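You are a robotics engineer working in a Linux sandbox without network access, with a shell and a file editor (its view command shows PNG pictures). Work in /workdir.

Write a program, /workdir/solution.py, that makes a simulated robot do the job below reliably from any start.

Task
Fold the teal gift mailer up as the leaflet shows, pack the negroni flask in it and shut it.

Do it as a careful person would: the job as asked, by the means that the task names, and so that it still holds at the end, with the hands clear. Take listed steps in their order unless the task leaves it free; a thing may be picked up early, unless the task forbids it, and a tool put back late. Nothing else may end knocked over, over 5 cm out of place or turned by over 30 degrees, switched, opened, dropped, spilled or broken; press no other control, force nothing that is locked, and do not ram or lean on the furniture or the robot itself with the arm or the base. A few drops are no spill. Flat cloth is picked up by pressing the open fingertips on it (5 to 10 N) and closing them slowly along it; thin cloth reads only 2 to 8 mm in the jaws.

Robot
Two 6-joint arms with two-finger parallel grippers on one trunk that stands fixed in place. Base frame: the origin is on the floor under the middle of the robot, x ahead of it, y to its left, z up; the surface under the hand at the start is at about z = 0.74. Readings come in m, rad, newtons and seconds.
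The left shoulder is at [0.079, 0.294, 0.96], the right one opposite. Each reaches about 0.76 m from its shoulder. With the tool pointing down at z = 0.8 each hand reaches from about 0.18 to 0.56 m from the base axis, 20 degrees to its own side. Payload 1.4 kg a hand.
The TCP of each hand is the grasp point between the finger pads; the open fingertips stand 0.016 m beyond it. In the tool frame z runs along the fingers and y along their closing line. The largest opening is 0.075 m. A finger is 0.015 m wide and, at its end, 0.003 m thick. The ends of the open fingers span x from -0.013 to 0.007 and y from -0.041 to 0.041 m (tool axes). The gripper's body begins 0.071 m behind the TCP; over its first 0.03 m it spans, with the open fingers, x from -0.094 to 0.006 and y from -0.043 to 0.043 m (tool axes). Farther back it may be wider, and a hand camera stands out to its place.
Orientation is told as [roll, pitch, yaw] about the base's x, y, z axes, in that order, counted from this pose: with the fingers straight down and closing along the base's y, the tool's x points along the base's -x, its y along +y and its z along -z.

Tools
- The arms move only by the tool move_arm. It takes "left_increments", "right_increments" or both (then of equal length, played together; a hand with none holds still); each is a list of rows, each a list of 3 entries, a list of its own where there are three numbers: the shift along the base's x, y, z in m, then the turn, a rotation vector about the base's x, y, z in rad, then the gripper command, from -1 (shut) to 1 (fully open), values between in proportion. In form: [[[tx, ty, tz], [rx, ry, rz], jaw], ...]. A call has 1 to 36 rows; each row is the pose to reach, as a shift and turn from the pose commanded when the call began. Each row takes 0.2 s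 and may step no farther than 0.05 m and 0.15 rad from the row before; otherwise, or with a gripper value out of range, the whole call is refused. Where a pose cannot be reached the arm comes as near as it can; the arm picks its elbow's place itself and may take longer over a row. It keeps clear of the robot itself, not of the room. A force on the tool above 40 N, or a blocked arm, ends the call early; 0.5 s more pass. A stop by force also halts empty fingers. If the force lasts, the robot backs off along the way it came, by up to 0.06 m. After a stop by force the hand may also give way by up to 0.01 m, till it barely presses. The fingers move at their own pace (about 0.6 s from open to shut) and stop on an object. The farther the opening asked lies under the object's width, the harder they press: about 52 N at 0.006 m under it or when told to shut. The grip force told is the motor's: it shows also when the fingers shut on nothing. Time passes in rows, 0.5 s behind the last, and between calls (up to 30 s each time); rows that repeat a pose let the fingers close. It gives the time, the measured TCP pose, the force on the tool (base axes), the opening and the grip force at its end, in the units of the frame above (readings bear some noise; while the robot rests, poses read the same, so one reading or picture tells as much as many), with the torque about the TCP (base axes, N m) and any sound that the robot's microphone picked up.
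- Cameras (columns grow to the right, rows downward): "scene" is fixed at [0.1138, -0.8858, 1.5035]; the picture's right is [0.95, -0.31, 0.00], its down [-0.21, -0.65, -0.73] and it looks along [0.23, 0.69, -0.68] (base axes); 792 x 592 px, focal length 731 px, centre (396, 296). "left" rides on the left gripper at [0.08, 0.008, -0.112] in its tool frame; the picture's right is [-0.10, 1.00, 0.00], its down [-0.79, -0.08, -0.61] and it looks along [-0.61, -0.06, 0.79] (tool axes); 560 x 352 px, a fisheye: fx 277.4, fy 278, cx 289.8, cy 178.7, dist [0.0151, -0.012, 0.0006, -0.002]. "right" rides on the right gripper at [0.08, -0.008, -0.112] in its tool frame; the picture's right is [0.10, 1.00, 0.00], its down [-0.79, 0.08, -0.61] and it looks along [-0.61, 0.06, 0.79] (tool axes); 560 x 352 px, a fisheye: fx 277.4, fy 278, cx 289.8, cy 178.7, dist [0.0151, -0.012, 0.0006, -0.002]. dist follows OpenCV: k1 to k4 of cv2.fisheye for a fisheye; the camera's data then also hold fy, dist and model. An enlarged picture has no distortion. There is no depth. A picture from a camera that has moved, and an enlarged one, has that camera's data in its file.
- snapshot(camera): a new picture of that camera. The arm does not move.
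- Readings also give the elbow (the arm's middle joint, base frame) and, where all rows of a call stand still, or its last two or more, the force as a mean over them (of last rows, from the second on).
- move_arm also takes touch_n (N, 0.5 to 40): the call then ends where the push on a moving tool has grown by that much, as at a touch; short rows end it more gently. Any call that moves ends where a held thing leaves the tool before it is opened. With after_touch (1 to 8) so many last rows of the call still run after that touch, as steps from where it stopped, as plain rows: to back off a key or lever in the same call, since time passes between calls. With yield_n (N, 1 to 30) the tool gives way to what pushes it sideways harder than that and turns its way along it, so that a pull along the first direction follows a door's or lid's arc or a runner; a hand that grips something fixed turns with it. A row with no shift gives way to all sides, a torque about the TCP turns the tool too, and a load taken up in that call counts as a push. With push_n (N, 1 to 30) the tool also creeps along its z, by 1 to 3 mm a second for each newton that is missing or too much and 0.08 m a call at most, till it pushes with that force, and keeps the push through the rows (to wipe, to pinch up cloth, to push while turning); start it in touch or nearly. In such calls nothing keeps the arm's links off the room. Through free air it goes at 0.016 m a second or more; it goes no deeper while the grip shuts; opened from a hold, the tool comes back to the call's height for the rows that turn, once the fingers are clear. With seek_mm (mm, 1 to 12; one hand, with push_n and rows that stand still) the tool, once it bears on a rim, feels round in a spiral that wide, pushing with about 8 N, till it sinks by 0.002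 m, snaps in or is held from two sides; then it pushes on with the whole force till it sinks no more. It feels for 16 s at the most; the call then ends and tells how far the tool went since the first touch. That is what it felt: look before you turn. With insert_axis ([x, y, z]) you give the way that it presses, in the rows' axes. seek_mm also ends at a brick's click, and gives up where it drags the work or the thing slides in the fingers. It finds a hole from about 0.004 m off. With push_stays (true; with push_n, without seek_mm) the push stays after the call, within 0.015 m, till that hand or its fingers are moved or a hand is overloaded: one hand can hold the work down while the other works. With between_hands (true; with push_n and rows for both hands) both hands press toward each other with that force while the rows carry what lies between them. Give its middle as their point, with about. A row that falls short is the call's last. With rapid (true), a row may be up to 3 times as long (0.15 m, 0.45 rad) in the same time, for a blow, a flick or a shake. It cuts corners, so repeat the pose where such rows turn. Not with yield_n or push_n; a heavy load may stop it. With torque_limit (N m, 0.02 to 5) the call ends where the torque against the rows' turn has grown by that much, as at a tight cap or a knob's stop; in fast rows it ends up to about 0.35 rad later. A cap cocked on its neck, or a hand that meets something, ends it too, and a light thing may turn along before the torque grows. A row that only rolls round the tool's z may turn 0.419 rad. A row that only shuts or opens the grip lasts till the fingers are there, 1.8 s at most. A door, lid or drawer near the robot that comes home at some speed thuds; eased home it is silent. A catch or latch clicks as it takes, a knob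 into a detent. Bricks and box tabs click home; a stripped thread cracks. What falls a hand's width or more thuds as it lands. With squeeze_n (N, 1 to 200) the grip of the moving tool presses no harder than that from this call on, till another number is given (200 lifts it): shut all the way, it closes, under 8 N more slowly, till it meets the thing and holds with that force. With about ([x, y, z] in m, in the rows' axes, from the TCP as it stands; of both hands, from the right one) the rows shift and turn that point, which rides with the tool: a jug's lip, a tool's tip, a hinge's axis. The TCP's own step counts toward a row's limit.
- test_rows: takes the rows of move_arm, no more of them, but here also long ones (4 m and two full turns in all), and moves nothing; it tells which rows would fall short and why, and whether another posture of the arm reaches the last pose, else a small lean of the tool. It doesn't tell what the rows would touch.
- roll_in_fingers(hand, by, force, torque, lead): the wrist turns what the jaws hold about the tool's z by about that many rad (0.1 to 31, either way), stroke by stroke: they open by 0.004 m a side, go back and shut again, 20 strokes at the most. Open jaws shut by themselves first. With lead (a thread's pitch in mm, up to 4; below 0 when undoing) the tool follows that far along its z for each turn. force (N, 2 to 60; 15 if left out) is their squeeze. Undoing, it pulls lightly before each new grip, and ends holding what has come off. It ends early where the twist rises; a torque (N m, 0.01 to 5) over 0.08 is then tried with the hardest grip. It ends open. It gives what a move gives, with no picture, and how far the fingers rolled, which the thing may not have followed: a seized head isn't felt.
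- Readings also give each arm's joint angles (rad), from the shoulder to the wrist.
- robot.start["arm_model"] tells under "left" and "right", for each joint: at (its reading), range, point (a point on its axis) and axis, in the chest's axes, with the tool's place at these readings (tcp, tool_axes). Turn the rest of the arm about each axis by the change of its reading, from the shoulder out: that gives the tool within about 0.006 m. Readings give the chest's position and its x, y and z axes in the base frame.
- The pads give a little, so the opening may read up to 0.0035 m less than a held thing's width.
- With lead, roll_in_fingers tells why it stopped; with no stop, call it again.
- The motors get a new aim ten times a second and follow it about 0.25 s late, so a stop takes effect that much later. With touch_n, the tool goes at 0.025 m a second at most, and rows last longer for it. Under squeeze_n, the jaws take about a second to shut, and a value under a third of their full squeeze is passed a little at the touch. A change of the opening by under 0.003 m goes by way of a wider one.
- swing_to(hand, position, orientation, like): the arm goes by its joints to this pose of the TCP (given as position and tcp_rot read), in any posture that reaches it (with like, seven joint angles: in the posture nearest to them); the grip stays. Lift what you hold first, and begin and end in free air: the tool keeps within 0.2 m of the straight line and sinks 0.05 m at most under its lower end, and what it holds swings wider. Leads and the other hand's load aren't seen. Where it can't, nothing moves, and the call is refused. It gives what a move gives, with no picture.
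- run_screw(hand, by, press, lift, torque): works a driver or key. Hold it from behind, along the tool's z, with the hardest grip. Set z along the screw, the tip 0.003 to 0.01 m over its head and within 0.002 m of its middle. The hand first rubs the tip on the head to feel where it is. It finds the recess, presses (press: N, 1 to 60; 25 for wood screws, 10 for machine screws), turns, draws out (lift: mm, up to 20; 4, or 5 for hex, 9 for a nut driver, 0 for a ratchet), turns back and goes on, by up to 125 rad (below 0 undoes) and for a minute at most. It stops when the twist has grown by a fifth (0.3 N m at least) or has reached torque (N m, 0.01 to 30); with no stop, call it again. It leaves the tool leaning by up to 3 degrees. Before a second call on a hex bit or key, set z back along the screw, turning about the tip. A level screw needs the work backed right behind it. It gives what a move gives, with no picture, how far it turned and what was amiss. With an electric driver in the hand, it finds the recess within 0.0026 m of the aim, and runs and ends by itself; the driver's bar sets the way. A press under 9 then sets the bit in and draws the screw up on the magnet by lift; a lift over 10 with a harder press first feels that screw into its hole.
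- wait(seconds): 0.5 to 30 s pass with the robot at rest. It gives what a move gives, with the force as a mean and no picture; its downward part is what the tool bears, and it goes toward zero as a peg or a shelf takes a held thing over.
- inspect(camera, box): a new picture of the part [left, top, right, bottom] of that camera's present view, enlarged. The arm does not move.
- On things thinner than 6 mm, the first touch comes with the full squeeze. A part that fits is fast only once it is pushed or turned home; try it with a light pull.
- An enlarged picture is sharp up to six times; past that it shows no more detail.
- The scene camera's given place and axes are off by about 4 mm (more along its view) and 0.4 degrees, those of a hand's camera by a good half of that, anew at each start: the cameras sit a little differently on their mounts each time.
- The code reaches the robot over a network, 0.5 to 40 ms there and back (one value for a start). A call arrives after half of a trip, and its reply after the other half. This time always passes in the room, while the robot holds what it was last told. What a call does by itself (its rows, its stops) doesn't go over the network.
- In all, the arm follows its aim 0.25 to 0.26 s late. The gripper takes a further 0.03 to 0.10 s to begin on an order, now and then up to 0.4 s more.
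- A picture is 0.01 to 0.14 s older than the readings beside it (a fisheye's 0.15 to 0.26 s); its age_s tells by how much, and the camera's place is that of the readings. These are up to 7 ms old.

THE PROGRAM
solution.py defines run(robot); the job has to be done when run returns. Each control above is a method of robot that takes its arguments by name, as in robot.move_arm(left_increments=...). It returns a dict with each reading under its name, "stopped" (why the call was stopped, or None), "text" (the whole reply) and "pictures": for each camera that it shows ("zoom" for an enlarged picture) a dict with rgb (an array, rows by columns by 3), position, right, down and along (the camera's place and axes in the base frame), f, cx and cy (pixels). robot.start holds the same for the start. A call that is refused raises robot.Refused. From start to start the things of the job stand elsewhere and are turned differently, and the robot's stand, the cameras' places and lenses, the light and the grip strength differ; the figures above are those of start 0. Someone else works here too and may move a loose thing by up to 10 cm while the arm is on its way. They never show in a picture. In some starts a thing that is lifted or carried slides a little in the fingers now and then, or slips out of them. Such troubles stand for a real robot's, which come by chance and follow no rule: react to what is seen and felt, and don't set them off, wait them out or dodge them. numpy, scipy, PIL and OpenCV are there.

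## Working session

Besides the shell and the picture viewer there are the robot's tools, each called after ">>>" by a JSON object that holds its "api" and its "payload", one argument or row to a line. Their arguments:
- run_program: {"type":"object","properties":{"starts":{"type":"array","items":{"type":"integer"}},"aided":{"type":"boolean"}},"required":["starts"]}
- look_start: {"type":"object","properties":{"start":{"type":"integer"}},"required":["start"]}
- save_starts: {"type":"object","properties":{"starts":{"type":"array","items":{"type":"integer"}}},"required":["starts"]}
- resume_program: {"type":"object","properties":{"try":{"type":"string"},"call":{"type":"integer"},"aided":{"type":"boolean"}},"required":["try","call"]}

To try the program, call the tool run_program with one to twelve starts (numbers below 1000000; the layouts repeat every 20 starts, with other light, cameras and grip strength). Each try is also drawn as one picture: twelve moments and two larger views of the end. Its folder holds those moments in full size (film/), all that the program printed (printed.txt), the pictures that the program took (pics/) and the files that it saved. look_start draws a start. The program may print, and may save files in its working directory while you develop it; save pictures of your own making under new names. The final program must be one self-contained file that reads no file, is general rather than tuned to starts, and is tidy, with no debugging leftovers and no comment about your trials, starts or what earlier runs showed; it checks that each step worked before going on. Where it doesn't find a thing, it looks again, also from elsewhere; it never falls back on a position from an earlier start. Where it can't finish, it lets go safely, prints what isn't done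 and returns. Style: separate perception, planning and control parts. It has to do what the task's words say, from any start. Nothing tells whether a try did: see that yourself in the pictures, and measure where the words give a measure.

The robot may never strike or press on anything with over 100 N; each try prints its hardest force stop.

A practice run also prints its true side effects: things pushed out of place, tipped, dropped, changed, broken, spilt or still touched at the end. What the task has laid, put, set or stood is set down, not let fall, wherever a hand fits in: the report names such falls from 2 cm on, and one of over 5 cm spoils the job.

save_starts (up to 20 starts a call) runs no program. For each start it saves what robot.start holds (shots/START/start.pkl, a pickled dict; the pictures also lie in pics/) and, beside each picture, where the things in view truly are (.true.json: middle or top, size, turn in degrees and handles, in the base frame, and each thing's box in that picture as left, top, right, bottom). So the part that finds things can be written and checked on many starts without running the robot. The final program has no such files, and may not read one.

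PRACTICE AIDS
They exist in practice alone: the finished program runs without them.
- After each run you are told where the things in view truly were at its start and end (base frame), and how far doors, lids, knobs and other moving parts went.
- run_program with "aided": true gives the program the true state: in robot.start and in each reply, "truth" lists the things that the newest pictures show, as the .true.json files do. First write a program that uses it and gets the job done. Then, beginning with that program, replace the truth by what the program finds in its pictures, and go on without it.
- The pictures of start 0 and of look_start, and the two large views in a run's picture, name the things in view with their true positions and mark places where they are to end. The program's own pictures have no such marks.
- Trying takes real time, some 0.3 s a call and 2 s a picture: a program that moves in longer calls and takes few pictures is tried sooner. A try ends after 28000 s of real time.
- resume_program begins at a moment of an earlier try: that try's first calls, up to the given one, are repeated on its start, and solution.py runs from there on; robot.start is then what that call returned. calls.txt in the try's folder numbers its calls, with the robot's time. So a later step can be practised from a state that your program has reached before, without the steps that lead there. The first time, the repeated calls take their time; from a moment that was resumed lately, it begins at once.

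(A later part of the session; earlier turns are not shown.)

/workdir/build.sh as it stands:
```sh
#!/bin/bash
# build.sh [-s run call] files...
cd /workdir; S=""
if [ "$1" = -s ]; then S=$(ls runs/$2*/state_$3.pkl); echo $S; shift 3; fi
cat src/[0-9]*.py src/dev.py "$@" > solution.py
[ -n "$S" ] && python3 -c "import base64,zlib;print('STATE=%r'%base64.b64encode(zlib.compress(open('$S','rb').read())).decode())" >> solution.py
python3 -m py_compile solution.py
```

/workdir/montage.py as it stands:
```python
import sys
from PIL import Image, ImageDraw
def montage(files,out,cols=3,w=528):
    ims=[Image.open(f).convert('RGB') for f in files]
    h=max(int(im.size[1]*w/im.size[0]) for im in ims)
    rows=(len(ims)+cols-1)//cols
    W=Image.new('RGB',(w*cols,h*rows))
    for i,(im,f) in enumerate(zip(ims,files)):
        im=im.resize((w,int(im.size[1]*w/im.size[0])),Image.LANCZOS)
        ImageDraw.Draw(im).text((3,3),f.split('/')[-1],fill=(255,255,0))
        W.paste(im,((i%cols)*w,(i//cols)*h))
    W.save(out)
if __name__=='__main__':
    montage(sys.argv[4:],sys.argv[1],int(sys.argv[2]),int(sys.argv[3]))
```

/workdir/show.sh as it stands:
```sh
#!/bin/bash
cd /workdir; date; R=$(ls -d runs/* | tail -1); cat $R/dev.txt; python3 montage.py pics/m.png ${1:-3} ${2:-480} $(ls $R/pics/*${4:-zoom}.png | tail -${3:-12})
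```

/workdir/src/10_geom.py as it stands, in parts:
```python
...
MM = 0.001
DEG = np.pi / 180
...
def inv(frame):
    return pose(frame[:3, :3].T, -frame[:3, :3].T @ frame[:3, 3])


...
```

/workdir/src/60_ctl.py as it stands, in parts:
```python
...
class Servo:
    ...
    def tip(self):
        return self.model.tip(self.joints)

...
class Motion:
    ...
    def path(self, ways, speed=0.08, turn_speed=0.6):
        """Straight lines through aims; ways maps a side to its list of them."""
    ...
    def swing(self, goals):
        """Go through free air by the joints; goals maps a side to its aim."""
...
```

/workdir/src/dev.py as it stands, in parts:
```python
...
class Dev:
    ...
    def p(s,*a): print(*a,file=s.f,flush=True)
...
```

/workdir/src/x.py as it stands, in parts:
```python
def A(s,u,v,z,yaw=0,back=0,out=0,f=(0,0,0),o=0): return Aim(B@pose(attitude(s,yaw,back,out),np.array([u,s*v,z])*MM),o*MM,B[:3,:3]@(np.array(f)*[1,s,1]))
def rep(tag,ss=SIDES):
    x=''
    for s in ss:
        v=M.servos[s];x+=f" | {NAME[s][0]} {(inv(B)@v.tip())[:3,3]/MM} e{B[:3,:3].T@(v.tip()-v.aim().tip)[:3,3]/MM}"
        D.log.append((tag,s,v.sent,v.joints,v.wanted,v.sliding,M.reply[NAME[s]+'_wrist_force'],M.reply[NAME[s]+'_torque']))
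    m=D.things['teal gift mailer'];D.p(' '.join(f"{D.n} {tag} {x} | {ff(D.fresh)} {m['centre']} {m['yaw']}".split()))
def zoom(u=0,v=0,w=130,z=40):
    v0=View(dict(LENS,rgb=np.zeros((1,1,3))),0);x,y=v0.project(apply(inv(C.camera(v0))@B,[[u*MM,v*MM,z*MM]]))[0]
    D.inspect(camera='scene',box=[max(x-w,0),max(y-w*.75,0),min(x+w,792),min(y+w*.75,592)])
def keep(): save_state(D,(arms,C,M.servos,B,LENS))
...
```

```bash
cd /workdir && ./show.sh 3 480 6
```

```text
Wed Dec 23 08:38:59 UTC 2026
63 press 6 [-6.3, -2.5, 9.7] | r [-119.1 -52.3 1.4] e[-7.1 -2.3 1.4] | [0.372, -0.002, 0.741] -90.0
64 press 12 [-9.7, 3.4, 9.4] | r [-117.6 -53.3 1.9] e[-5.6 -3.3 1.9] | [0.372, -0.002, 0.741] -90.0
66 lift 1 [-9.9, 3.2, 8.4] | r [-117.3 -53.4 2.1] e[-5.3 -3.4 1.2] | [0.372, -0.002, 0.741] -90.0
67 lift 2 [-5.2, -2.3, 2.5] | r [-106.5 -53.9 3.3] e[ 5.4 -3.9 1.4] | front=0.4 [0.374, -0.002, 0.741] -89.0
68 lift 3 [-3.4, 0.1, -2.3] | r [-105.2 -54.1 4.1] e[ 6.7 -4.1 1.3] | front=0.6 [0.374, -0.002, 0.741] -89.0
69 lift 4 [-3.4, 0.1, -2.8] | r [-105.1 -54. 4.3] e[ 6.7 -4. 0.5] | front=0.7 [0.374, -0.002, 0.741] -89.0
71 lift 6 [-4.3, 0.7, -2.5] | r [-105.1 -54.3 6.9] e[ 6.6 -4.3 1.1] | front=3.3 [0.375, -0.002, 0.741] -89.0
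72 lift 9 [0.5, 1.4, -2.1] | r [-98.6 -50.7 11.5] e[12.7 -0.7 2.9] | front=0.6 [0.375, -0.002, 0.741] -89.0
73 lift 13 [0.3, -0.7, -2.4] | r [-89.3 -42.9 16.9] e[21.3 7.1 4.5] | front=0.6 [0.375, -0.002, 0.741] -89.0
74 lift 20 [-0.5, -0.2, -2.4] | r [-86.3 -44.7 23.3] e[22.4 5.3 4.5] | front=0.6 [0.375, -0.002, 0.741] -89.0
== checkpoint 75
76 down [-2.3, 0.5, 11.8] | r [-100.4 -52.2 4.4] e[-1.1 -2.2 1.2] | front=0.6 [0.375, -0.002, 0.741] -89.0
77 press 6 [-6.9, 1.8, 12.8] | r [-98.1 -52.9 4.6] e[-3.8 -2.9 1.5] | front=0.6 [0.375, -0.002, 0.741] -89.0
78 press 12 [-9.1, 2.7, 10.1] | r [-96.9 -53.8 5. ] e[-2.5 -3.8 1.9] | front=0.6 [0.375, -0.002, 0.741] -89.0
80 lift 1 [-9.0, 3.7, 8.1] | r [-96.8 -53.6 5.3] e[-2.5 -3.6 1.2] | front=0.6 [0.375, -0.002, 0.741] -89.0
81 lift 2 [-4.7, -0.8, -0.6] | r [-86.2 -51.8 7.7] e[ 8.1 -1.8 2.7] | front=0.4 [0.376, -0.003, 0.741] -88.0
82 lift 3 [-4.8, -0.5, -2.3] | r [-85.9 -51.4 8.2] e[ 8.4 -1.5 2.2] | front=0.4 [0.377, -0.003, 0.741] -88.0
83 lift 4 [0.4, 0.7, -1.9] | r [-79.8 -50. 11.3] e[14.4 0. 4.4] | [0.377, -0.003, 0.741] -88.0
85 lift 6 [-0.1, 0.6, -1.7] | r [-74.7 -47.3 13.9] e[19.3 2.7 5.1] | [0.377, -0.003, 0.741] -88.0
86 lift 9 [0.7, -0.4, -1.5] | r [-74. -45.2 17.2] e[19.7 4.8 5.5] | [0.377, -0.003, 0.741] -88.0
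87 lift 13 [0.2, -0.2, -2.0] | r [-72.9 -43.9 21.5] e[20.1 6.1 6. ] | [0.377, -0.003, 0.741] -88.0
88 lift 20 [-0.5, 0.7, -3.1] | r [-69.2 -45. 26.9] e[21.8 5. 5. ] | [0.377, -0.003, 0.741] -88.0
== checkpoint 89
```

View /workdir/pics/m.png

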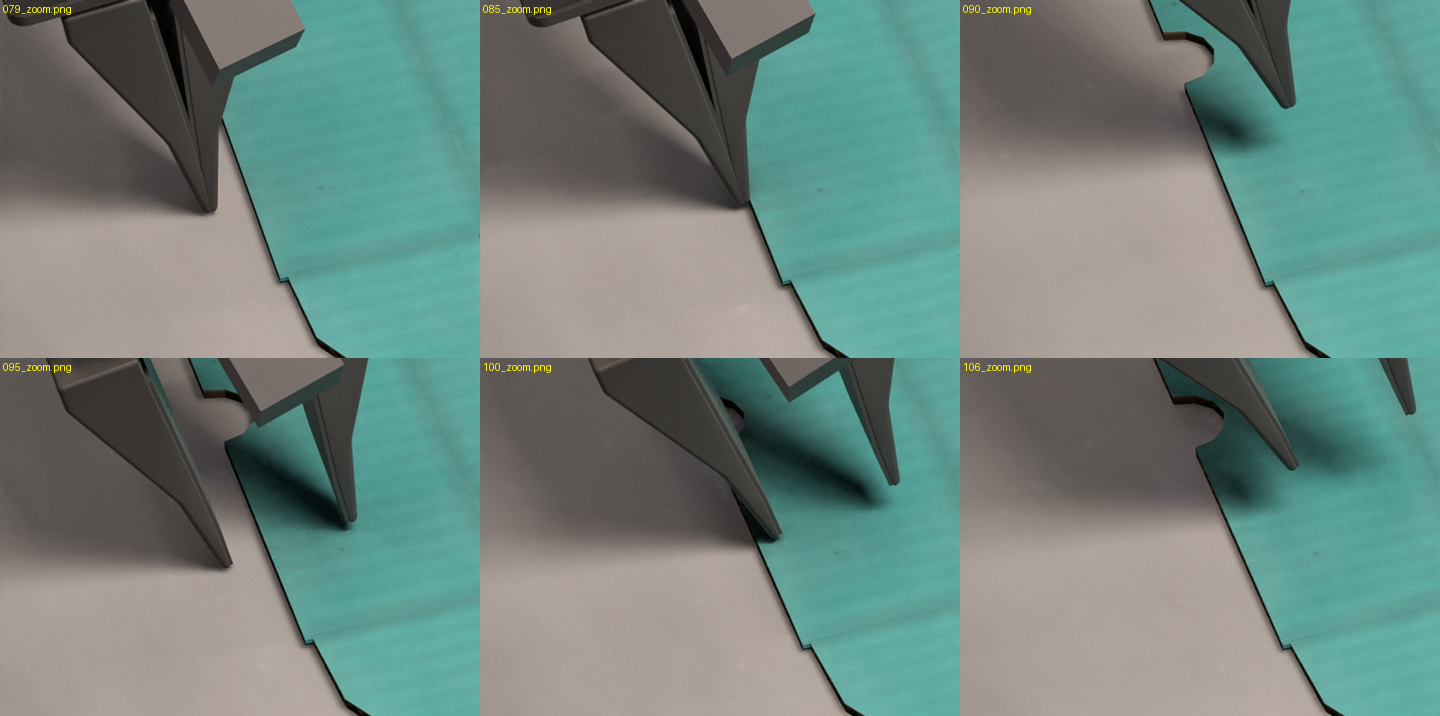

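```bash
cd /workdir && cat > src/e5.py <<'EOF'
def experiment():
        def F(): return M.reply['right_wrist_force']
        M.swing({1:A(1,25,0,25,0,28,0,o=70),-1:A(-1,-122,30,20,90,-8,3)});rep('above')
        M.path({1:[A(1,25,0,4,0,28,0,o=70),A(1,25,0,4,0,28,0,f=(0,0,-16),o=70)]},0.04);rep('down');D.snapshot(camera='scene');keep()
        for yaw,back,o,f in ((90,-8,0,8),(90,0,0,8),(90,-13,0,8),(90,-8,30,8),(135,-8,0,8),(90,-8,0,14),(90,-8,0,4)):
            def arc(t,r,f=0,lift=0,z=2.5): return A(-1,-54-r*np.cos(t*DEG)+(o/2 if o else -3),30,z-o/2*np.sin(back*DEG)+r*np.sin(t*DEG),yaw,back,3,f=(f*np.cos(t*DEG),0,-f*np.sin(t*DEG)+lift),o=o)
            D.p('---',yaw,back,o,f)
            M.path({-1:[arc(15,62),arc(0,60,z=1)]},0.04)
            M.path({-1:[arc(0,55,f,z=0),arc(0,55,f,z=1),arc(0,55,f,z=1.5),arc(0,55,f,z=2)]},0.04);rep(f'in {F()}',[-1])
            M.path({-1:[arc(0,55,f,z=-1)]},0.04);rep(f'seat {F()}',[-1])
            M.path({-1:[arc(5,55,f),arc(10,55,f)]},0.04);rep(f'lift {F()}',[-1])
            if D.folds['front']>5:
                zoom(-110,-30,40,0)
                M.path({-1:[arc(15,55,f),arc(20,55,f),arc(25,55,f)]},0.04);rep(f'lift {F()}',[-1])
                M.path({-1:[arc(25,65)]},0.04);rep(f'off {F()}',[-1]);keep()
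            M.path({-1:[arc(25,70),arc(45,62),arc(45,40),arc(20,40),arc(0,40,z=4),arc(20,40)]},0.08)
EOF
./build.sh -s 009 59 src/x.py src/e5.py; timeout 100 python3 dry.py
```

```text
runs/009_start0/state_59.pkl
dry doneTraceback (most recent call last):
  File "/workdir/solution.py", line 740, in run
    experiment()
    ~~~~~~~~~~^^
  File "/workdir/solution.py", line 745, in experiment
    M.swing({1:A(1,25,0,25,0,28,0,o=70),-1:A(-1,-122,30,20,90,-8,3)});rep('above')
    ~~~~~~~^^^^^^^^^^^^^^^^^^^^^^^^^^^^^^^^^^^^^^^^^^^^^^^^^^^^^^^^^^
  File "/workdir/solution.py", line 637, in swing
    raise Failed(f"the {NAME[s]} hand cannot reach its work")
solution.Failed: the left hand cannot reach its work
```

>>> {"api": "resume_program", "payload": {
  "try": "009_start0",
  "call": 59,
  "aided": true
}}

```text
start 0: the program ran to its end; ended at 57 s after 0 calls; force stops 0; side effects: none; picture: runs/014_start0/film.png
truly, at the start (base frame, m): teal gift mailer middle [0.29, -0.026, 0.741], turned -94.0 degrees; negroni flask middle [0.45, 0.341, 0.753], turned 97.0 degrees; teal gift mailer inside top [0.294, -0.026, 0.743], turned -94.0 degrees; teal gift mailer left inner wall middle [0.303, 0.156, 0.741], turned to 0.0 degrees (shut 90.0, open 0.0); teal gift mailer left wall top middle [0.301, 0.126, 0.741], turned to 0.0 degrees (shut 90.0, open 0.0); teal gift mailer left outer wall middle [0.299, 0.095, 0.741], turned to -0.0 degrees (shut 90.0, open 0.0); teal gift mailer left back ear middle [0.378, 0.082, 0.741], turned to 0.0 degrees (shut 90.0, open 0.0); teal gift mailer right outer wall middle [0.282, -0.146, 0.741], turned to -0.0 degrees (shut 90.0, open 0.0); teal gift mailer right front ear middle [0.203, -0.133,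 0.741], turned to -0.0 degrees (shut 90.0, open 0.0); teal gift mailer front wall middle [0.209, -0.02, 0.741], turned to 0.0 degrees (shut 90.0, open 0.0); teal gift mailer left front ear middle [0.218, 0.093, 0.741], turned to -0.0 degrees (shut 90.0, open 0.0); teal gift mailer right wall top middle [0.28, -0.177, 0.741], turned to 0.0 degrees (shut 90.0, open 0.0); teal gift mailer left lid wing middle [0.459, 0.065, 0.741], turned to 0.0 degrees (shut 90.0, open 0.0); teal gift mailer right back ear middle [0.363, -0.144, 0.741], turned to 0.0 degrees (shut 90.0, open 0.0); teal gift mailer back wall middle [0.372, -0.031, 0.741], turned to -0.0 degrees (shut 90.0, open 0.0); teal gift mailer right inner wall middle [0.278, -0.207, 0.741], turned to 0.0 degrees (shut 90.0, open 0.0)
truly, at the end (base frame, m): teal gift mailer middle [0.372, -0.002, 0.742], turned -90.0 degrees; negroni flask middle [0.45, 0.341, 0.753], turned 97.0 degrees; teal gift mailer inside top [0.376, -0.002, 0.743], turned -90.0 degrees; teal gift mailer right back ear middle [0.451, -0.116, 0.742], turned to 0.1 degrees (shut 90.0, open 0.0); teal gift mailer left back ear middle [0.452, 0.112, 0.742], turned to 0.1 degrees (shut 90.0, open 0.0); teal gift mailer right outer wall middle [0.371, -0.123, 0.742], turned to 0.0 degrees (shut 90.0, open 0.0); teal gift mailer left outer wall middle [0.372, 0.119, 0.742], turned to 0.0 degrees (shut 90.0, open 0.0); teal gift mailer right wall top middle [0.371, -0.153, 0.742], turned to -0.0 degrees (shut 90.0, open 0.0); teal gift mailer left wall top middle [0.373, 0.15, 0.742], turned to 0.0 degrees (shut 90.0, open 0.0); teal gift mailer left inner wall middle [0.373, 0.181, 0.742], turned to 0.0 degrees (shut 90.0, open 0.0); teal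 gift mailer right inner wall middle [0.371, -0.184, 0.742], turned to -0.0 degrees (shut 90.0, open 0.0); teal gift mailer back wall middle [0.453, -0.002, 0.741], turned to 0.0 degrees (shut 90.0, open 0.0); teal gift mailer left lid wing middle [0.535, 0.099, 0.742], turned to 0.1 degrees (shut 90.0, open 0.0); teal gift mailer right lid wing middle [0.533, -0.104, 0.742], turned to 0.0 degrees (shut 90.0, open 0.0); teal gift mailer right front ear middle [0.291, -0.115, 0.742], turned to 0.0 degrees (shut 90.0, open 0.0); teal gift mailer left front ear middle [0.292, 0.112, 0.742], turned to 0.0 degrees (shut 90.0, open 0.0)
truly, parts that move: teal gift mailer left inner wall turns from 90 (shut) to 0 (open) degrees: 0 at the start, 0 to 0 on the way, 0 at the end; teal gift mailer left wall top turns from 90 (shut) to 0 (open) degrees: 0 at the start, 0 to 0 on the way, 0 at the end; teal gift mailer left outer wall turns from 90 (shut) to 0 (open) degrees: -0 at the start, -0 to -0 on the way, 0 at the end; teal gift mailer left back ear turns from 90 (shut) to 0 (open) degrees: 0 at the start, 0 to 0.1 on the way, 0.1 at the end; teal gift mailer right outer wall turns from 90 (shut) to 0 (open) degrees: -0 at the start, -0 to -0 on the way, 0 at the end; teal gift mailer right front ear turns from 90 (shut) to 0 (open) degrees: -0 at the start, -0 to -0 on the way, 0 at the end; teal gift mailer front wall turns from 90 (shut) to 0 (open) degrees: 0 at the start, 0 to 0 on the way, 0 at the end; teal gift mailer left front ear turns from 90 (shut) to 0 (open) degrees: -0 at the start, -0 to -0 on the way, 0 at the end
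Traceback (most recent call last):
  File "solution.py", line 740, in run
    experiment()
    ~~~~~~~~~~^^
  File "solution.py", line 745, in experiment
    M.swing({1:A(1,25,0,25,0,28,0,o=70),-1:A(-1,-122,30,20,90,-8,3)});rep('above')
    ~~~~~~~^^^^^^^^^^^^^^^^^^^^^^^^^^^^^^^^^^^^^^^^^^^^^^^^^^^^^^^^^^
  File "solution.py", line 637, in swing
    raise Failed(f"the {NAME[s]} hand cannot reach its work")
<run_path>.Failed: the left hand cannot reach its work
```

```bash
cd /workdir && ./show.sh 3 480 6
```

```text
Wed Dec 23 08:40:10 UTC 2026ls: cannot access 'runs/014_start0/pics/*zoom.png': No such file or directory
Traceback (most recent call last):
  File "/workdir/montage.py", line 14, in <module>
    montage(sys.argv[4:],sys.argv[1],int(sys.argv[2]),int(sys.argv[3]))
    ~~~~~~~^^^^^^^^^^^^^^^^^^^^^^^^^^^^^^^^^^^^^^^^^^^^^^^^^^^^^^^^^^^^
  File "/workdir/montage.py", line 5, in montage
    h=max(int(im.size[1]*w/im.size[0]) for im in ims)
ValueError: max() iterable argument is empty
```

```bash
cd /workdir && sed -i 's/A(1,25,0,\([0-9]*\),0,28,0/A(1,20,20,\1,-45,0,0/g; s/,4,-45,0,0/,2.6,-45,0,0/g' src/e5.py && ./build.sh -s 009 59 src/x.py src/e5.py; timeout 100 python3 dry.py
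```

```text
runs/009_start0/state_59.pkl
60 line [745] [(('camera', 'motor'), -31), (('bracket', 'motor'), -14), ((('finger', -1, 3), 'rail'), -5)]
67 line [758] [(('camera', 'rail'), -11)]
68 line [750] [(('camera', 'rail'), -5)]
69 line [751] [(('camera', 'rail'), 2)]
70 line [752] [(('camera', 'rail'), 4)]
71 line [753] [(('camera', 'rail'), -4)]
72 line [758] [(('camera', 'rail'), -13), (('bracket', 'rail'), -3), (('camera', ('finger', -1, 3)), 0)]
73 line [750] [(('camera', 'rail'), -6)]
77 line [758] [(('camera', 'rail'), -8)]
78 line [750] [(('camera', 'rail'), -4), (('camera', ('finger', -1, 3)), 8)]
79 line [751] [(('camera', 'rail'), -5)]
80 line [752] [(('camera', 'rail'), -2)]
81 line [753] [(('camera', 'rail'), -9)]
82 line [758] [(('camera', 'rail'), -16), (('camera', ('finger', -1, 3)), -9), (('bracket', 'rail'), -7)]
83 line [750] [(('camera', 'rail'), -11), (('rail', 'plate'), -10), (('motor', 'plate'), -6)]
84 line [751] [(('motor', 'plate'), -3), (('rail', 'plate'), 6)]
85 line [752] [(('motor', 'plate'), -1)]
86 line [753] [(('rail', 'plate'), -2), (('motor', 'plate'), 0)]
87 line [758] [(('rail', 'plate'), -20), (('motor', 'plate'), -7), ((('finger', 1, 3), 'plate'), 2)]
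88 line [750] [(('rail', 'plate'), 1), (('camera', 'rail'), 5)]
92 line [758] [(('camera', 'rail'), -11)]
93 line [750] [(('camera', 'rail'), 0)]
97 line [758] [(('camera', 'rail'), -11)]
dry done
```

```bash
cd /workdir && sed -i 's/A(1,20,20,\([0-9.]*\),-45,0,0/A(1,48,30,\1,10,8,0/g; s/(135,-8,0,8)/(115,-5,0,8)/' src/e5.py && ./build.sh -s 009 59 src/x.py src/e5.py; timeout 100 python3 dry.py
```

```text
runs/009_start0/state_59.pkl
60 line [745] [((('finger', -1, 2), ('finger', 1, 2)), 2), ((('finger', -1, 2), ('finger', -1, 2)), 3), ((('finger', -1, 3), ('finger', 1, 2)), 4)]
72 line [758] [(('camera', 'rail'), -2)]
82 line [758] [(('camera', 'rail'), -5), (('camera', ('finger', -1, 3)), 5)]
83 line [750] [(('rail', 'plate'), 1)]
84 line [751] [(('rail', 'plate'), 3)]
85 line [752] [(('rail', 'plate'), 6)]
86 line [753] [(('rail', 'plate'), 6)]
87 line [758] [(('rail', 'plate'), -2)]
dry done
```

```bash
cd /workdir && sed -i 's/A(1,48,30,\([0-9.]*\),10,8,0/A(1,48,45,\1,0,8,0/g; s/(115,-5,0,8)/(108,-5,0,8)/; s/arc(45,62),arc(45,40),arc(20,40)/arc(35,66),arc(35,50),arc(20,45)/' src/e5.py && ./build.sh -s 009 59 src/x.py src/e5.py; timeout 100 python3 dry.py
```

```text
runs/009_start0/state_59.pkl
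60 line [745] [((('finger', -1, 2), ('finger', 1, 2)), 4), ((('finger', -1, 3), ('finger', 1, 2)), 4), ((('finger', -1, 2), ('finger', -1, 2)), 4)]
82 line [758] [(('camera', 'rail'), 6)]
87 line [758] [(('rail', 'plate'), 6)]
dry done
```

>>> {"api": "resume_program", "payload": {
  "try": "009_start0",
  "call": 59,
  "aided": true
}}

```text
start 0: the program ran to its end; ended at 109 s after 38 calls; force stops 0; side effects: gift is still touched; gift back is still touched; picture: runs/015_start0/film.png
truly, at the start (base frame, m): teal gift mailer middle [0.29, -0.026, 0.741], turned -94.0 degrees; negroni flask middle [0.45, 0.341, 0.753], turned 97.0 degrees; teal gift mailer inside top [0.294, -0.026, 0.743], turned -94.0 degrees; teal gift mailer left inner wall middle [0.303, 0.156, 0.741], turned to 0.0 degrees (shut 90.0, open 0.0); teal gift mailer left wall top middle [0.301, 0.126, 0.741], turned to 0.0 degrees (shut 90.0, open 0.0); teal gift mailer left outer wall middle [0.299, 0.095, 0.741], turned to -0.0 degrees (shut 90.0, open 0.0); teal gift mailer left back ear middle [0.378, 0.082, 0.741], turned to 0.0 degrees (shut 90.0, open 0.0); teal gift mailer right outer wall middle [0.282, -0.146, 0.741], turned to -0.0 degrees (shut 90.0, open 0.0); teal gift mailer right front ear middle [0.203, -0.133, 0.741], turned to -0.0 degrees (shut 90.0, open 0.0); teal gift mailer front wall middle [0.209, -0.02, 0.741], turned to 0.0 degrees (shut 90.0, open 0.0); teal gift mailer left front ear middle [0.218, 0.093, 0.741], turned to -0.0 degrees (shut 90.0, open 0.0); teal gift mailer right wall top middle [0.28, -0.177, 0.741], turned to 0.0 degrees (shut 90.0, open 0.0); teal gift mailer left lid wing middle [0.459, 0.065, 0.741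], turned to 0.0 degrees (shut 90.0, open 0.0); teal gift mailer right back ear middle [0.363, -0.144, 0.741], turned to 0.0 degrees (shut 90.0, open 0.0); teal gift mailer back wall middle [0.372, -0.031, 0.741], turned to -0.0 degrees (shut 90.0, open 0.0); teal gift mailer right inner wall middle [0.278, -0.207, 0.741], turned to 0.0 degrees (shut 90.0, open 0.0)
truly, at the end (base frame, m): teal gift mailer middle [0.373, -0.002, 0.742], turned -89.0 degrees; negroni flask middle [0.45, 0.341, 0.753], turned 97.0 degrees; teal gift mailer inside top [0.377, -0.002, 0.743], turned -89.0 degrees; teal gift mailer front wall middle [0.292, -0.004, 0.742], turned to 1.2 degrees (shut 90.0, open 0.0); teal gift mailer back wall middle [0.455, -0.001, 0.741], turned to 0.1 degrees (shut 90.0, open 0.0); teal gift mailer left back ear middle [0.451, 0.112, 0.742], turned to 0.1 degrees (shut 90.0, open 0.0); teal gift mailer right front ear middle [0.295, -0.117, 0.742], turned to 0.0 degrees (shut 90.0, open 0.0); teal gift mailer left outer wall middle [0.371, 0.119, 0.742], turned to 0.9 degrees (shut 90.0, open 0.0); teal gift mailer left wall top middle [0.371, 0.149, 0.742], turned to -0.0 degrees (shut 90.0, open 0.0); teal gift mailer lid middle [0.535, 0.0, 0.742], turned to -0.0 degrees (shut 90.0, open 0.0); teal gift mailer left lid wing middle [0.534, 0.102, 0.742], turned to 0.1 degrees (shut 90.0, open 0.0); teal gift mailer right outer wall middle [0.375, -0.123, 0.742], turned to 0.5 degrees (shut 90.0, open 0.0); teal gift mailer left inner wall middle [0.37, 0.18, 0.743], turned to -0.0 degrees (shut 90.0, open 0.0); teal gift mailer left front ear middle [0.291, 0.11, 0.742], turned to 0.0 degrees (shut 90.0, open 0.0); teal gift mailer right wall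 top middle [0.376, -0.154, 0.742], turned to -0.0 degrees (shut 90.0, open 0.0); teal gift mailer right back ear middle [0.455, -0.115, 0.742], turned to 0.1 degrees (shut 90.0, open 0.0)
truly, parts that move: teal gift mailer left inner wall turns from 90 (shut) to 0 (open) degrees: 0 at the start, 0 to 0 on the way, -0 at the end; teal gift mailer left wall top turns from 90 (shut) to 0 (open) degrees: 0 at the start, 0 to 0 on the way, -0 at the end; teal gift mailer left outer wall turns from 90 (shut) to 0 (open) degrees: -0 at the start, -0 to 0.9 on the way, 0.9 at the end; teal gift mailer left back ear turns from 90 (shut) to 0 (open) degrees: 0 at the start, 0 to 0.1 on the way, 0.1 at the end; teal gift mailer right outer wall turns from 90 (shut) to 0 (open) degrees: -0 at the start, -0 to 0.5 on the way, 0.5 at the end; teal gift mailer right front ear turns from 90 (shut) to 0 (open) degrees: -0 at the start, -0 to -0 on the way, 0 at the end; teal gift mailer front wall turns from 90 (shut) to 0 (open) degrees: 0 at the start, 0 to 1.4 on the way, 1.2 at the end; teal gift mailer left front ear turns from 90 (shut) to 0 (open) degrees: -0 at the start, -0 to -0 on the way, 0 at the end
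```

```bash
cd /workdir && ./show.sh 3 480 6
```

```text
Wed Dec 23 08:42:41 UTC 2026
60 above | l [48.2 44.6 24.7] e[ 0.2 -0.4 -0.3] | r [-121.8 -29.3 19.6] e[ 0.2 0.7 -0.4] | [0.372, -0.002, 0.742] -90.0
61 down | l [47.4 46.4 0.5] e[-0.6 1.4 -2.1] | r [-121.4 -28.6 19.6] e[ 0.6 1.4 -0.4] | [0.372, -0.002, 0.742] -90.0
== checkpoint 62
--- 90 -8 0 8
64 in [-4.5, -1.4, -1.8] | r [-109.7 -31.8 3.8] e[ 2.3 -1.8 1.8] | [0.372, -0.002, 0.742] -90.0
65 seat [-3.5, 2.3, 11.5] | r [-110.2 -32.3 1.9] e[ 1.8 -2.3 2.9] | [0.372, -0.002, 0.742] -90.0
66 lift [-3.7, 1.1, -2.9] | r [-109.1 -31.7 12.4] e[ 2.1 -1.7 0.4] | front=0.7 back=3.1 Louter=0.6 [0.372, -0.002, 0.744] -90.0
--- 90 0 0 8
69 in [-5.2, -0.7, -3.0] | r [-109.1 -33.2 3.9] e[ 2.9 -3.2 1.9] | front=1.1 back=0.4 Louter=0.8 [0.372, -0.002, 0.742] -90.0
70 seat [-5.1, -2.8, 7.4] | r [-109.9 -33.6 1.4] e[ 2.1 -3.6 2.4] | front=0.9 Louter=0.8 [0.372, -0.002, 0.742] -90.0
71 lift [-3.1, -1.1, -2.3] | r [-108.6 -33.2 13.4] e[ 2.6 -3.2 1.4] | front=1.4 back=3.7 Louter=0.8 [0.373, -0.002, 0.745] -90.0
--- 90 -13 0 8
74 in [-6.5, -2.0, -1.1] | r [-109.3 -31.5 4.5] e[ 2.7 -1.5 2.5] | front=1.0 Louter=0.9 [0.372, -0.002, 0.742] -90.0
75 seat [-5.8, 1.2, 13.6] | r [-109.8 -32.2 2. ] e[ 2.2 -2.2 3. ] | Louter=0.9 [0.372, -0.002, 0.742] -90.0
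76 lift [-4.4, -0.3, -2.8] | r [-108.8 -31.6 12.7] e[ 2.4 -1.6 0.6] | front=0.7 back=3.1 Louter=0.9 [0.372, -0.002, 0.744] -90.0
--- 90 -8 30 8
79 in [-5.5, -0.8, -1.2] | r [-91. -31.5 7.2] e[ 3. -1.5 3.1] | front=0.8 back=0.8 Louter=0.9 [0.372, -0.002, 0.742] -90.0
80 seat [-5.3, -0.7, 8.0] | r [-91.7 -31.8 3.9] e[ 2.3 -1.8 2.9] | front=0.7 Louter=0.9 [0.372, -0.002, 0.742] -90.0
81 lift [-4.5, 0.0, -2.6] | r [-90.6 -31.2 14.4] e[ 2.5 -1.2 0.2] | front=0.7 back=3.3 Louter=0.9 [0.373, -0.002, 0.745] -90.0
--- 108 -5 0 8
84 in [-5.1, 2.7, -2.6] | r [-109.8 -32.2 3.3] e[ 2.2 -2.2 1.3] | front=1.1 Louter=0.8 Router=0.4 [0.373, -0.002, 0.742] -89.0
85 seat [-5.1, 2.6, 13.8] | r [-110.5 -32.7 1.7] e[ 1.5 -2.7 2.7] | front=1.0 Louter=0.8 Router=0.4 [0.373, -0.002, 0.742] -89.0
86 lift [-5.2, -1.3, -2.5] | r [-109.4 -31.9 11.9] e[ 1.8 -1.9 -0.2] | front=0.9 back=3.3 Louter=0.8 Router=0.4 [0.373, -0.002, 0.744] -89.0
--- 90 -8 0 14
89 in [-7.7, -0.6, -2.7] | r [-106.3 -32.7 4. ] e[ 5.7 -2.7 2. ] | front=1.2 Louter=0.9 Router=0.4 [0.373, -0.002, 0.742] -89.0
90 seat [-6.7, -1.3, 6.2] | r [-106.9 -33.4 2.3] e[ 5.1 -3.4 3.3] | front=1.1 Louter=0.9 Router=0.4 [0.373, -0.002, 0.742] -89.0
91 lift [-7.6, -0.9, -2.4] | r [-105.7 -33.1 13.6] e[ 5.4 -3.1 1.5] | front=1.1 back=3.6 Louter=0.9 Router=0.4 [0.374, -0.003, 0.745] -89.0
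--- 90 -8 0 4
94 in [-1.7, -2.8, -1.8] | r [-109.4 -29.3 4.4] e[2.6 0.7 2.4] | front=1.1 back=0.5 Louter=0.8 Router=0.5 [0.373, -0.002, 0.742] -89.0
95 seat [-1.7, -0.5, 7.6] | r [-109.5 -29.9 1.7] e[2.5 0.1 2.7] | front=0.5 Louter=0.8 Router=0.5 [0.373, -0.002, 0.742] -89.0
96 lift [-1.5, 0.7, -3.3] | r [-108.1 -29.5 12.1] e[3. 0.5 0. ] | front=0.7 back=3.3 Louter=0.8 Router=0.5 [0.373, -0.002, 0.745] -89.0ls: cannot access 'runs/015_start0/pics/*zoom.png': No such file or directory
Traceback (most recent call last):
  File "/workdir/montage.py", line 14, in <module>
    montage(sys.argv[4:],sys.argv[1],int(sys.argv[2]),int(sys.argv[3]))
    ~~~~~~~^^^^^^^^^^^^^^^^^^^^^^^^^^^^^^^^^^^^^^^^^^^^^^^^^^^^^^^^^^^^
  File "/workdir/montage.py", line 5, in montage
    h=max(int(im.size[1]*w/im.size[0]) for im in ims)
ValueError: max() iterable argument is empty
```

```bash
cd /workdir && cat > src/e5.py <<'EOF'
def experiment():
        def F(): return M.reply['right_wrist_force']
        D.snapshot(camera='scene');f=6
        def arc(t,r,f=0,z=2.5): return A(-1,-54-r*np.cos(t*DEG)-3,50,z+r*np.sin(t*DEG),90,-8,3,f=(f*np.cos(t*DEG),0,-f*np.sin(t*DEG)))
        M.path({-1:[arc(0,55,f,z=0),arc(0,55,f,z=1),arc(0,55,f,z=1.5),arc(0,55,f,z=2),arc(0,55,f,z=2),arc(0,55,f,z=-1)]},0.04);rep(f'seat {F()}',[-1])
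        for t in (10,20,30,40):
            M.path({-1:[arc(t-5,55,f),arc(t,55,f)]},0.04);rep(f'lift {t} {F()}',[-1])
        zoom(-90,-50,50,20)
        M.path({-1:[arc(40,55),arc(35,66)]},0.04);rep(f'off {F()}',[-1]);keep()
        M.path({-1:[arc(3,66),arc(3,45)]},0.06);rep(f'under {F()}',[-1])
        last=3
        for top in (60,90,110,130):
            M.path({-1:[arc(t,42) for t in np.linspace(last,top,6)]},0.05);rep(f'to {top} {F()}',[-1])
            if top==130: zoom(-60,0)
            last=max(top-70,12)
            M.path({-1:[arc(t,42) for t in np.linspace(top,last,6)]},0.05);rep(f'back {last}',[-1])
        for i in range(3): D.wait(seconds=5);rep('wait',[])
        zoom(-60,0);keep()
        def arc(t,r,f=0,z=2): return A(-1,0,93.2+r*np.cos(t*DEG)+3,z+r*np.sin(t*DEG),0,0,8,f=(0,-f*np.cos(t*DEG),-f*np.sin(t*DEG)))
        M.path({-1:[A(-1,-100,60,90,90,-10,10)]},0.1)
        M.swing({-1:A(-1,0,220,80,0,0,8)})
        R=116.6
        M.path({-1:[arc(3,R+5),arc(0,R+5,z=0)]},0.06)
        M.path({-1:[arc(0,R,f,z=z) for z in (0,1,1.5,2,2,-1)]},0.04);rep(f'seat {F()}',[-1])
        for t in (5,10,15,20):
            M.path({-1:[arc(t,R,4)]},0.04);rep(f'lift {t} {F()}',[-1])
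        zoom(0,-150,80,0);keep()
EOF
./build.sh -s 011 61 src/x.py src/e5.py; timeout 100 python3 dry.py
```

```text
runs/011_start0/state_61.pkl
76 line [755] [(('rail', 'rail'), 7)]
77 line [758] [(('rail', 'rail'), 7)]
dry done
```

>>> {"api": "resume_program", "payload": {
  "try": "011_start0",
  "call": 61,
  "aided": true
}}

```text
start 0: the program ran to its end; ended at 115 s after 31 calls; force stops 0; side effects: gift is still touched; picture: runs/016_start0/film.png
truly, at the start (base frame, m): teal gift mailer middle [0.29, -0.026, 0.741], turned -94.0 degrees; negroni flask middle [0.45, 0.341, 0.753], turned 97.0 degrees; teal gift mailer inside top [0.294, -0.026, 0.743], turned -94.0 degrees; teal gift mailer left inner wall middle [0.303, 0.156, 0.741], turned to 0.0 degrees (shut 90.0, open 0.0); teal gift mailer left wall top middle [0.301, 0.126, 0.741], turned to 0.0 degrees (shut 90.0, open 0.0); teal gift mailer left outer wall middle [0.299, 0.095, 0.741], turned to -0.0 degrees (shut 90.0, open 0.0); teal gift mailer left back ear middle [0.378, 0.082, 0.741], turned to 0.0 degrees (shut 90.0, open 0.0); teal gift mailer right outer wall middle [0.282, -0.146, 0.741], turned to -0.0 degrees (shut 90.0, open 0.0); teal gift mailer right front ear middle [0.203, -0.133, 0.741], turned to -0.0 degrees (shut 90.0, open 0.0); teal gift mailer front wall middle [0.209, -0.02, 0.741], turned to 0.0 degrees (shut 90.0, open 0.0); teal gift mailer left front ear middle [0.218, 0.093, 0.741], turned to -0.0 degrees (shut 90.0, open 0.0); teal gift mailer right wall top middle [0.28, -0.177, 0.741], turned to 0.0 degrees (shut 90.0, open 0.0); teal gift mailer left lid wing middle [0.459, 0.065, 0.741], turned to 0.0 degrees (shut 90.0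, open 0.0); teal gift mailer right back ear middle [0.363, -0.144, 0.741], turned to 0.0 degrees (shut 90.0, open 0.0); teal gift mailer back wall middle [0.372, -0.031, 0.741], turned to -0.0 degrees (shut 90.0, open 0.0); teal gift mailer right inner wall middle [0.278, -0.207, 0.741], turned to 0.0 degrees (shut 90.0, open 0.0)
truly, at the end (base frame, m): teal gift mailer middle [0.372, -0.002, 0.741], turned -90.0 degrees; negroni flask middle [0.45, 0.341, 0.753], turned 97.0 degrees; teal gift mailer inside top [0.376, -0.002, 0.743], turned -90.0 degrees; teal gift mailer right inner wall middle [0.371, -0.184, 0.743], turned to 1.3 degrees (shut 90.0, open 0.0); teal gift mailer left outer wall middle [0.372, 0.119, 0.742], turned to 0.1 degrees (shut 90.0, open 0.0); teal gift mailer right wall top middle [0.371, -0.154, 0.742], turned to 1.2 degrees (shut 90.0, open 0.0); teal gift mailer left back ear middle [0.452, 0.111, 0.742], turned to 0.1 degrees (shut 90.0, open 0.0); teal gift mailer left wall top middle [0.372, 0.15, 0.742], turned to -0.0 degrees (shut 90.0, open 0.0); teal gift mailer back wall middle [0.453, -0.002, 0.741], turned to 0.0 degrees (shut 90.0, open 0.0); teal gift mailer right outer wall middle [0.371, -0.123, 0.742], turned to 0.3 degrees (shut 90.0, open 0.0); teal gift mailer left front ear middle [0.292, 0.112, 0.742], turned to 0.0 degrees (shut 90.0, open 0.0); teal gift mailer front wall middle [0.291, -0.002, 0.742], turned to 0.0 degrees (shut 90.0, open 0.0); teal gift mailer left inner wall middle [0.372, 0.18, 0.742], turned to -0.0 degrees (shut 90.0, open 0.0); teal gift mailer right back ear middle [0.452, -0.116, 0.742], turned to 0.1 degrees (shut 90.0, open 0.0); teal gift mailer right front ear middle [0.291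, -0.115, 0.742], turned to 0.0 degrees (shut 90.0, open 0.0); teal gift mailer left lid wing middle [0.534, 0.099, 0.742], turned to 0.1 degrees (shut 90.0, open 0.0)
truly, parts that move: teal gift mailer left inner wall turns from 90 (shut) to 0 (open) degrees: 0 at the start, 0 to 0 on the way, -0 at the end; teal gift mailer left wall top turns from 90 (shut) to 0 (open) degrees: 0 at the start, 0 to 0 on the way, -0 at the end; teal gift mailer left outer wall turns from 90 (shut) to 0 (open) degrees: -0 at the start, -0 to 0.1 on the way, 0.1 at the end; teal gift mailer left back ear turns from 90 (shut) to 0 (open) degrees: 0 at the start, 0 to 0.1 on the way, 0.1 at the end; teal gift mailer right outer wall turns from 90 (shut) to 0 (open) degrees: -0 at the start, -0 to 0.3 on the way, 0.3 at the end; teal gift mailer right front ear turns from 90 (shut) to 0 (open) degrees: -0 at the start, -0 to -0 on the way, 0 at the end; teal gift mailer front wall turns from 90 (shut) to 0 (open) degrees: 0 at the start, 0 to 0.9 on the way, 0 at the end; teal gift mailer left front ear turns from 90 (shut) to 0 (open) degrees: -0 at the start, -0 to -0 on the way, 0 at the end
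```

```bash
cd /workdir && ./show.sh 2 560 6
```

```text
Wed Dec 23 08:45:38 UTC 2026
63 seat [-5.5, -3.2, 10.2] | r [-110.1 -50.2 1.5] e[ 1.9 -0.2 2.5] | [0.372, -0.002, 0.741] -90.0
64 lift 10 [-0.4, 0.7, -2.4] | r [-102.6 -47.5 14.3] e[8.5 2.5 2.3] | front=0.9 [0.372, -0.002, 0.741] -90.0
65 lift 20 [0.1, 0.1, -1.6] | r [-99.1 -45.3 22.7] e[9.6 4.7 1.4] | front=0.9 [0.372, -0.002, 0.741] -90.0
66 lift 30 [0.4, -0.9, -1.5] | r [-95. -46.6 31.2] e[9.6 3.4 1.2] | front=0.9 [0.372, -0.002, 0.741] -90.0
67 lift 40 [-0.4, 1.2, -2.6] | r [-91.2 -48.2 38.2] e[7.9 1.8 0.3] | front=0.9 [0.372, -0.002, 0.741] -90.0
69 off [1.9, 3.2, -1.7] | r [-112.5 -51.5 40.6] e[-1.5 -1.5 0.2] | front=0.9 [0.372, -0.002, 0.741] -90.0
== checkpoint 69
70 under [-1.5, -2.2, 2.4] | r [-103.3 -49.5 4.8] e[-1.4 0.5 -0. ] | [0.372, -0.002, 0.741] -90.0
71 to 60 [-0.2, 0.5, -3.6] | r [-78.3 -48.9 39.2] e[-0.3 1.1 0.3] | [0.372, -0.002, 0.741] -90.0
72 back 12 | r [-99.5 -50.6 10.6] e[-1.4 -0.6 -0.6] | [0.372, -0.002, 0.741] -90.0
73 to 90 [-2.0, -2.8, 1.0] | r [-58.1 -48.8 44.5] e[-1.1 1.2 -0. ] | [0.372, -0.002, 0.741] -90.0
74 back 20 | r [-97.1 -51.3 16.4] e[-0.6 -1.3 -0.5] | [0.372, -0.002, 0.741] -90.0
75 to 110 [-2.5, -2.7, 1.2] | r [-43.8 -49.6 42.1] e[-1.1 0.4 0.2] | [0.372, -0.002, 0.741] -90.0
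76 back 40 | r [-88.5 -51. 29.3] e[ 0.7 -1. -0.2] | [0.372, -0.002, 0.741] -90.0
77 to 130 [-2.7, -2.5, 1.1] | r [-29.5 -47.2 35. ] e[0.5 2.8 0.3] | [0.372, -0.002, 0.741] -90.0
79 back 60 | r [-78.5 -50.6 38.9] e[-0.5 -0.6 0.1] | [0.372, -0.002, 0.741] -90.0
80 wait | [0.372, -0.002, 0.741] -90.0
81 wait | [0.372, -0.002, 0.741] -90.0
82 wait | [0.372, -0.002, 0.741] -90.0
== checkpoint 83
87 seat [2.2, -4.8, 5.8] | r [ 0.7 -209.6 -0.2] e[0.7 3.2 0.8] | [0.372, -0.002, 0.741] -90.0
88 lift 5 [0.0, -1.1, -1.8] | r [ 1.4 -208.8 12.7] e[1.4 3.5 0.6] | Rinner=1.3 Rtop=1.2 [0.372, -0.002, 0.741] -90.0
89 lift 10 [0.9, -0.4, -2.7] | r [ 1.2 -205. 22.9] e[1.2 6. 0.7] | Rinner=1.3 Rtop=1.2 [0.372, -0.002, 0.741] -90.0
90 lift 15 [0.1, -0.4, -1.4] | r [ 1.3 -203.2 33.1] e[1.3 5.6 0.9] | Rinner=1.3 Rtop=1.2 [0.372, -0.002, 0.741] -90.0
91 lift 20 [-0.9, -0.2, -0.9] | r [ 2.2 -200.2 42.2] e[2.2 5.6 0.3] | Rinner=1.3 Rtop=1.2 [0.372, -0.002, 0.741] -90.0
== checkpoint 92
```

View /workdir/pics/m.png

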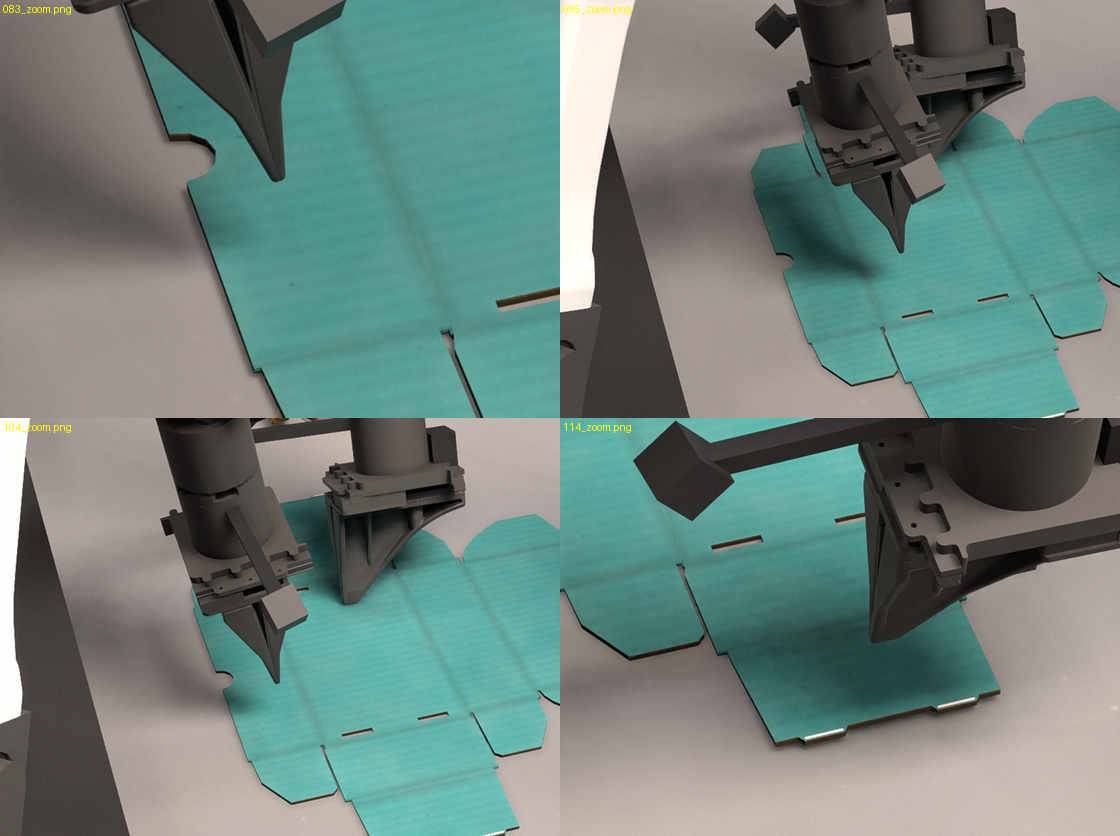

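```bash
cd /workdir && cat > src/e5.py <<'EOF'
def experiment():
        def st():
            p=(inv(B)@M.servos[-1].tip())[:3,3]/MM
            return f"({p[0]:.1f},{p[2]-z0:.1f}:{D.folds['front']*0.97:.1f})"
        D.snapshot(camera='scene')
        M.path({1:[A(1,10,55,2.6,0,0,20,f=(0,0,-22))]})
        for yaw,back,out,o,f in ((90,-8,3,0,10),(90,0,0,0,10),(90,10,0,0,10),(90,-13,0,30,10),(90,-6,0,50,10),(90,-8,20,0,10),(90,-8,-15,0,10)):
            def arc(t,r,f=0,lift=0,z=2.5): return A(-1,-54-r*np.cos(t*DEG)+(o/2 if o else -3),30,z+abs(6.5*np.sin(out*DEG))-o/2*np.sin(back*DEG)+r*np.sin(t*DEG),yaw,back,out,f=(f*np.cos(t*DEG),0,-f*np.sin(t*DEG)+lift),o=o)
            D.p('---',yaw,back,out,o,f);z0=abs(6.5*np.sin(out*DEG))-o/2*np.sin(back*DEG)
            try:
                M.path({-1:[arc(15,62),arc(0,60,z=1)]},0.04)
                M.path({-1:[arc(0,55,f,z=z) for z in (0,1,1.5,2,2)]},0.04);x=st()
                M.path({-1:[arc(0,55,f,z=-2)]},0.04);x+=st()
                M.path({-1:[arc(3.5,55,f,z=1.5)]},0.04);x+=' up '+st()
                for i in range(2): D.wait(seconds=0.7);x+=st()
                x+=' more '
                for t in (5,6.5,8,10,13,16,20):
                    M.path({-1:[arc(t,55,f,z=1.5)]},0.04);x+=st()
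                    if D.folds['front']<1.6: break
                D.p(x)
                if D.folds['front']>5:
                    zoom(-110,-30,40,0);keep()
                M.path({-1:[arc(20,70),arc(35,66),arc(35,50),arc(20,45),arc(0,45,z=4),arc(20,45)]},0.1)
            except Failed as e: D.p(e)
EOF
./build.sh -s 011 61 src/x.py src/e5.py; timeout 100 python3 dry.py
```

```text
runs/011_start0/state_61.pkl
72 line [753] [(('camera', 'rail'), 5)]
73 line [754] [(('camera', 'rail'), 5)]
74 line [755] [(('camera', 'rail'), 6)]
75 line [756] [(('camera', 'rail'), 6)]
78 line [760] [(('camera', 'rail'), 6)]
79 line [765] [(('camera', ('finger', -1, 2)), 3), (('camera', 'rail'), 6)]
80 line [753] [(('camera', 'rail'), 5)]
81 line [754] [(('camera', 'rail'), 6)]
82 line [755] [(('camera', 'rail'), 8)]
83 line [756] [(('camera', 'rail'), 5)]
86 line [760] [(('camera', 'rail'), 5)]
87 line [765] [(('camera', ('finger', -1, 2)), 3), (('camera', 'rail'), 5), (('camera', ('finger', 1, 2)), 5)]
88 line [753] [(('camera', 'rail'), 5), (('camera', ('finger', -1, 3)), 8)]
89 line [754] [(('camera', 'rail'), 5)]
90 line [755] [(('camera', 'rail'), 5)]
91 line [756] [(('camera', 'rail'), 5)]
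94 line [760] [(('camera', 'rail'), 6)]
95 line [765] [(('camera', ('finger', -1, 2)), 2), (('camera', 'rail'), 5), (('bracket', ('finger', -1, 2)), 6)]
96 line [753] [(('camera', 'rail'), 5), (('camera', ('finger', -1, 2)), 7)]
97 line [754] [(('camera', 'rail'), 5)]
98 line [755] [(('camera', 'rail'), 5)]
99 line [756] [(('camera', 'rail'), 6)]
102 line [760] [(('camera', 'rail'), 6)]
103 line [765] [(('camera', ('finger', -1, 2)), 3), (('bracket', ('finger', -1, 2)), 5), (('camera', 'rail'), 5)]
112 line [753] [(('camera', 'rail'), -7), (('camera', 'motor'), 8)]
113 line [754] [(('camera', 'motor'), 8)]
114 line [755] [(('camera', 'motor'), 8)]
115 line [756] [(('camera', 'motor'), 8)]
118 line [760] [(('camera', 'motor'), 7)]
119 line [765] [(('camera', 'rail'), -14), (('camera', 'motor'), -8), (('bracket', 'rail'), 2)]
dry done
```

```bash
cd /workdir && sed -i 's/,(90,-8,-15,0,10))/)/; s/M.path({1:\[A(1,10,55,2.6,0,0,20,f=(0,0,-22))\]})/M.path({1:[A(1,10,55,8,0,0,20),A(1,22,-10,8,0,8,20),A(1,22,-10,2.6,0,8,20,f=(0,0,-22))]})/' src/e5.py; ./build.sh -s 011 61 src/x.py src/e5.py; timeout 100 python3 dry.py
```

```text
runs/011_start0/state_61.pkl
71 line [765] [(('camera', 'rail'), -1)]
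72 line [753] [(('camera', 'rail'), 2)]
73 line [754] [(('camera', 'rail'), 0)]
74 line [755] [(('camera', 'rail'), 3)]
75 line [756] [(('camera', 'rail'), 0)]
78 line [760] [(('camera', 'rail'), 0)]
79 line [765] [(('camera', 'rail'), -13), (('camera', 'motor'), 8)]
80 line [753] [(('camera', 'rail'), -13), (('camera', 'motor'), 1)]
81 line [754] [(('camera', 'motor'), -4), (('camera', 'rail'), 7)]
82 line [755] [(('camera', 'motor'), -5)]
83 line [756] [(('camera', 'motor'), -3), (('camera', 'rail'), 4)]
86 line [760] [(('camera', 'motor'), -3), (('camera', 'rail'), 3)]
87 line [765] [(('camera', 'motor'), -13), (('camera', 'rail'), -13), (('bracket', 'rail'), -1)]
88 line [753] [(('camera', 'rail'), -13), (('camera', 'motor'), 0)]
89 line [754] [(('camera', 'rail'), 6)]
90 line [755] [(('camera', 'rail'), 6)]
91 line [756] [(('camera', 'rail'), 5)]
94 line [760] [(('camera', 'rail'), 4)]
95 line [765] [(('camera', 'rail'), -10), (('camera', ('finger', -1, 2)), 1), (('camera', ('finger', -1, 3)), 1)]
96 line [753] [(('camera', 'rail'), -13), (('camera', ('finger', -1, 3)), 2)]
97 line [754] [(('camera', 'rail'), -7), (('camera', 'motor'), 3)]
98 line [755] [(('camera', 'rail'), -3), (('camera', 'motor'), 4)]
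99 line [756] [(('camera', 'rail'), -10), (('camera', 'motor'), 4)]
102 line [760] [(('camera', 'rail'), -10), (('camera', 'motor'), 4)]
103 line [765] [(('camera', 'rail'), -15), (('camera', ('finger', -1, 3)), -14), (('camera', ('finger', -1, 2)), -8)]
104 line [753] [(('camera', 'rail'), -13), (('camera', ('finger', -1, 3)), -3), (('camera', 'motor'), 2)]
111 line [765] [(('camera', 'rail'), 2)]
dry done
```

```bash
cd /workdir && sed -i 's/M.path({1:\[A(1,10,55,8.*$/M.path({1:[A(1,10,55,2.6,0,0,20,f=(0,0,-26))]})/; s/else -3),30,z/else -3),46,z/' src/e5.py; ./build.sh -s 011 61 src/x.py src/e5.py; timeout 100 python3 dry.py | tail -5
```

```text
runs/011_start0/state_61.pkl
dry done
```

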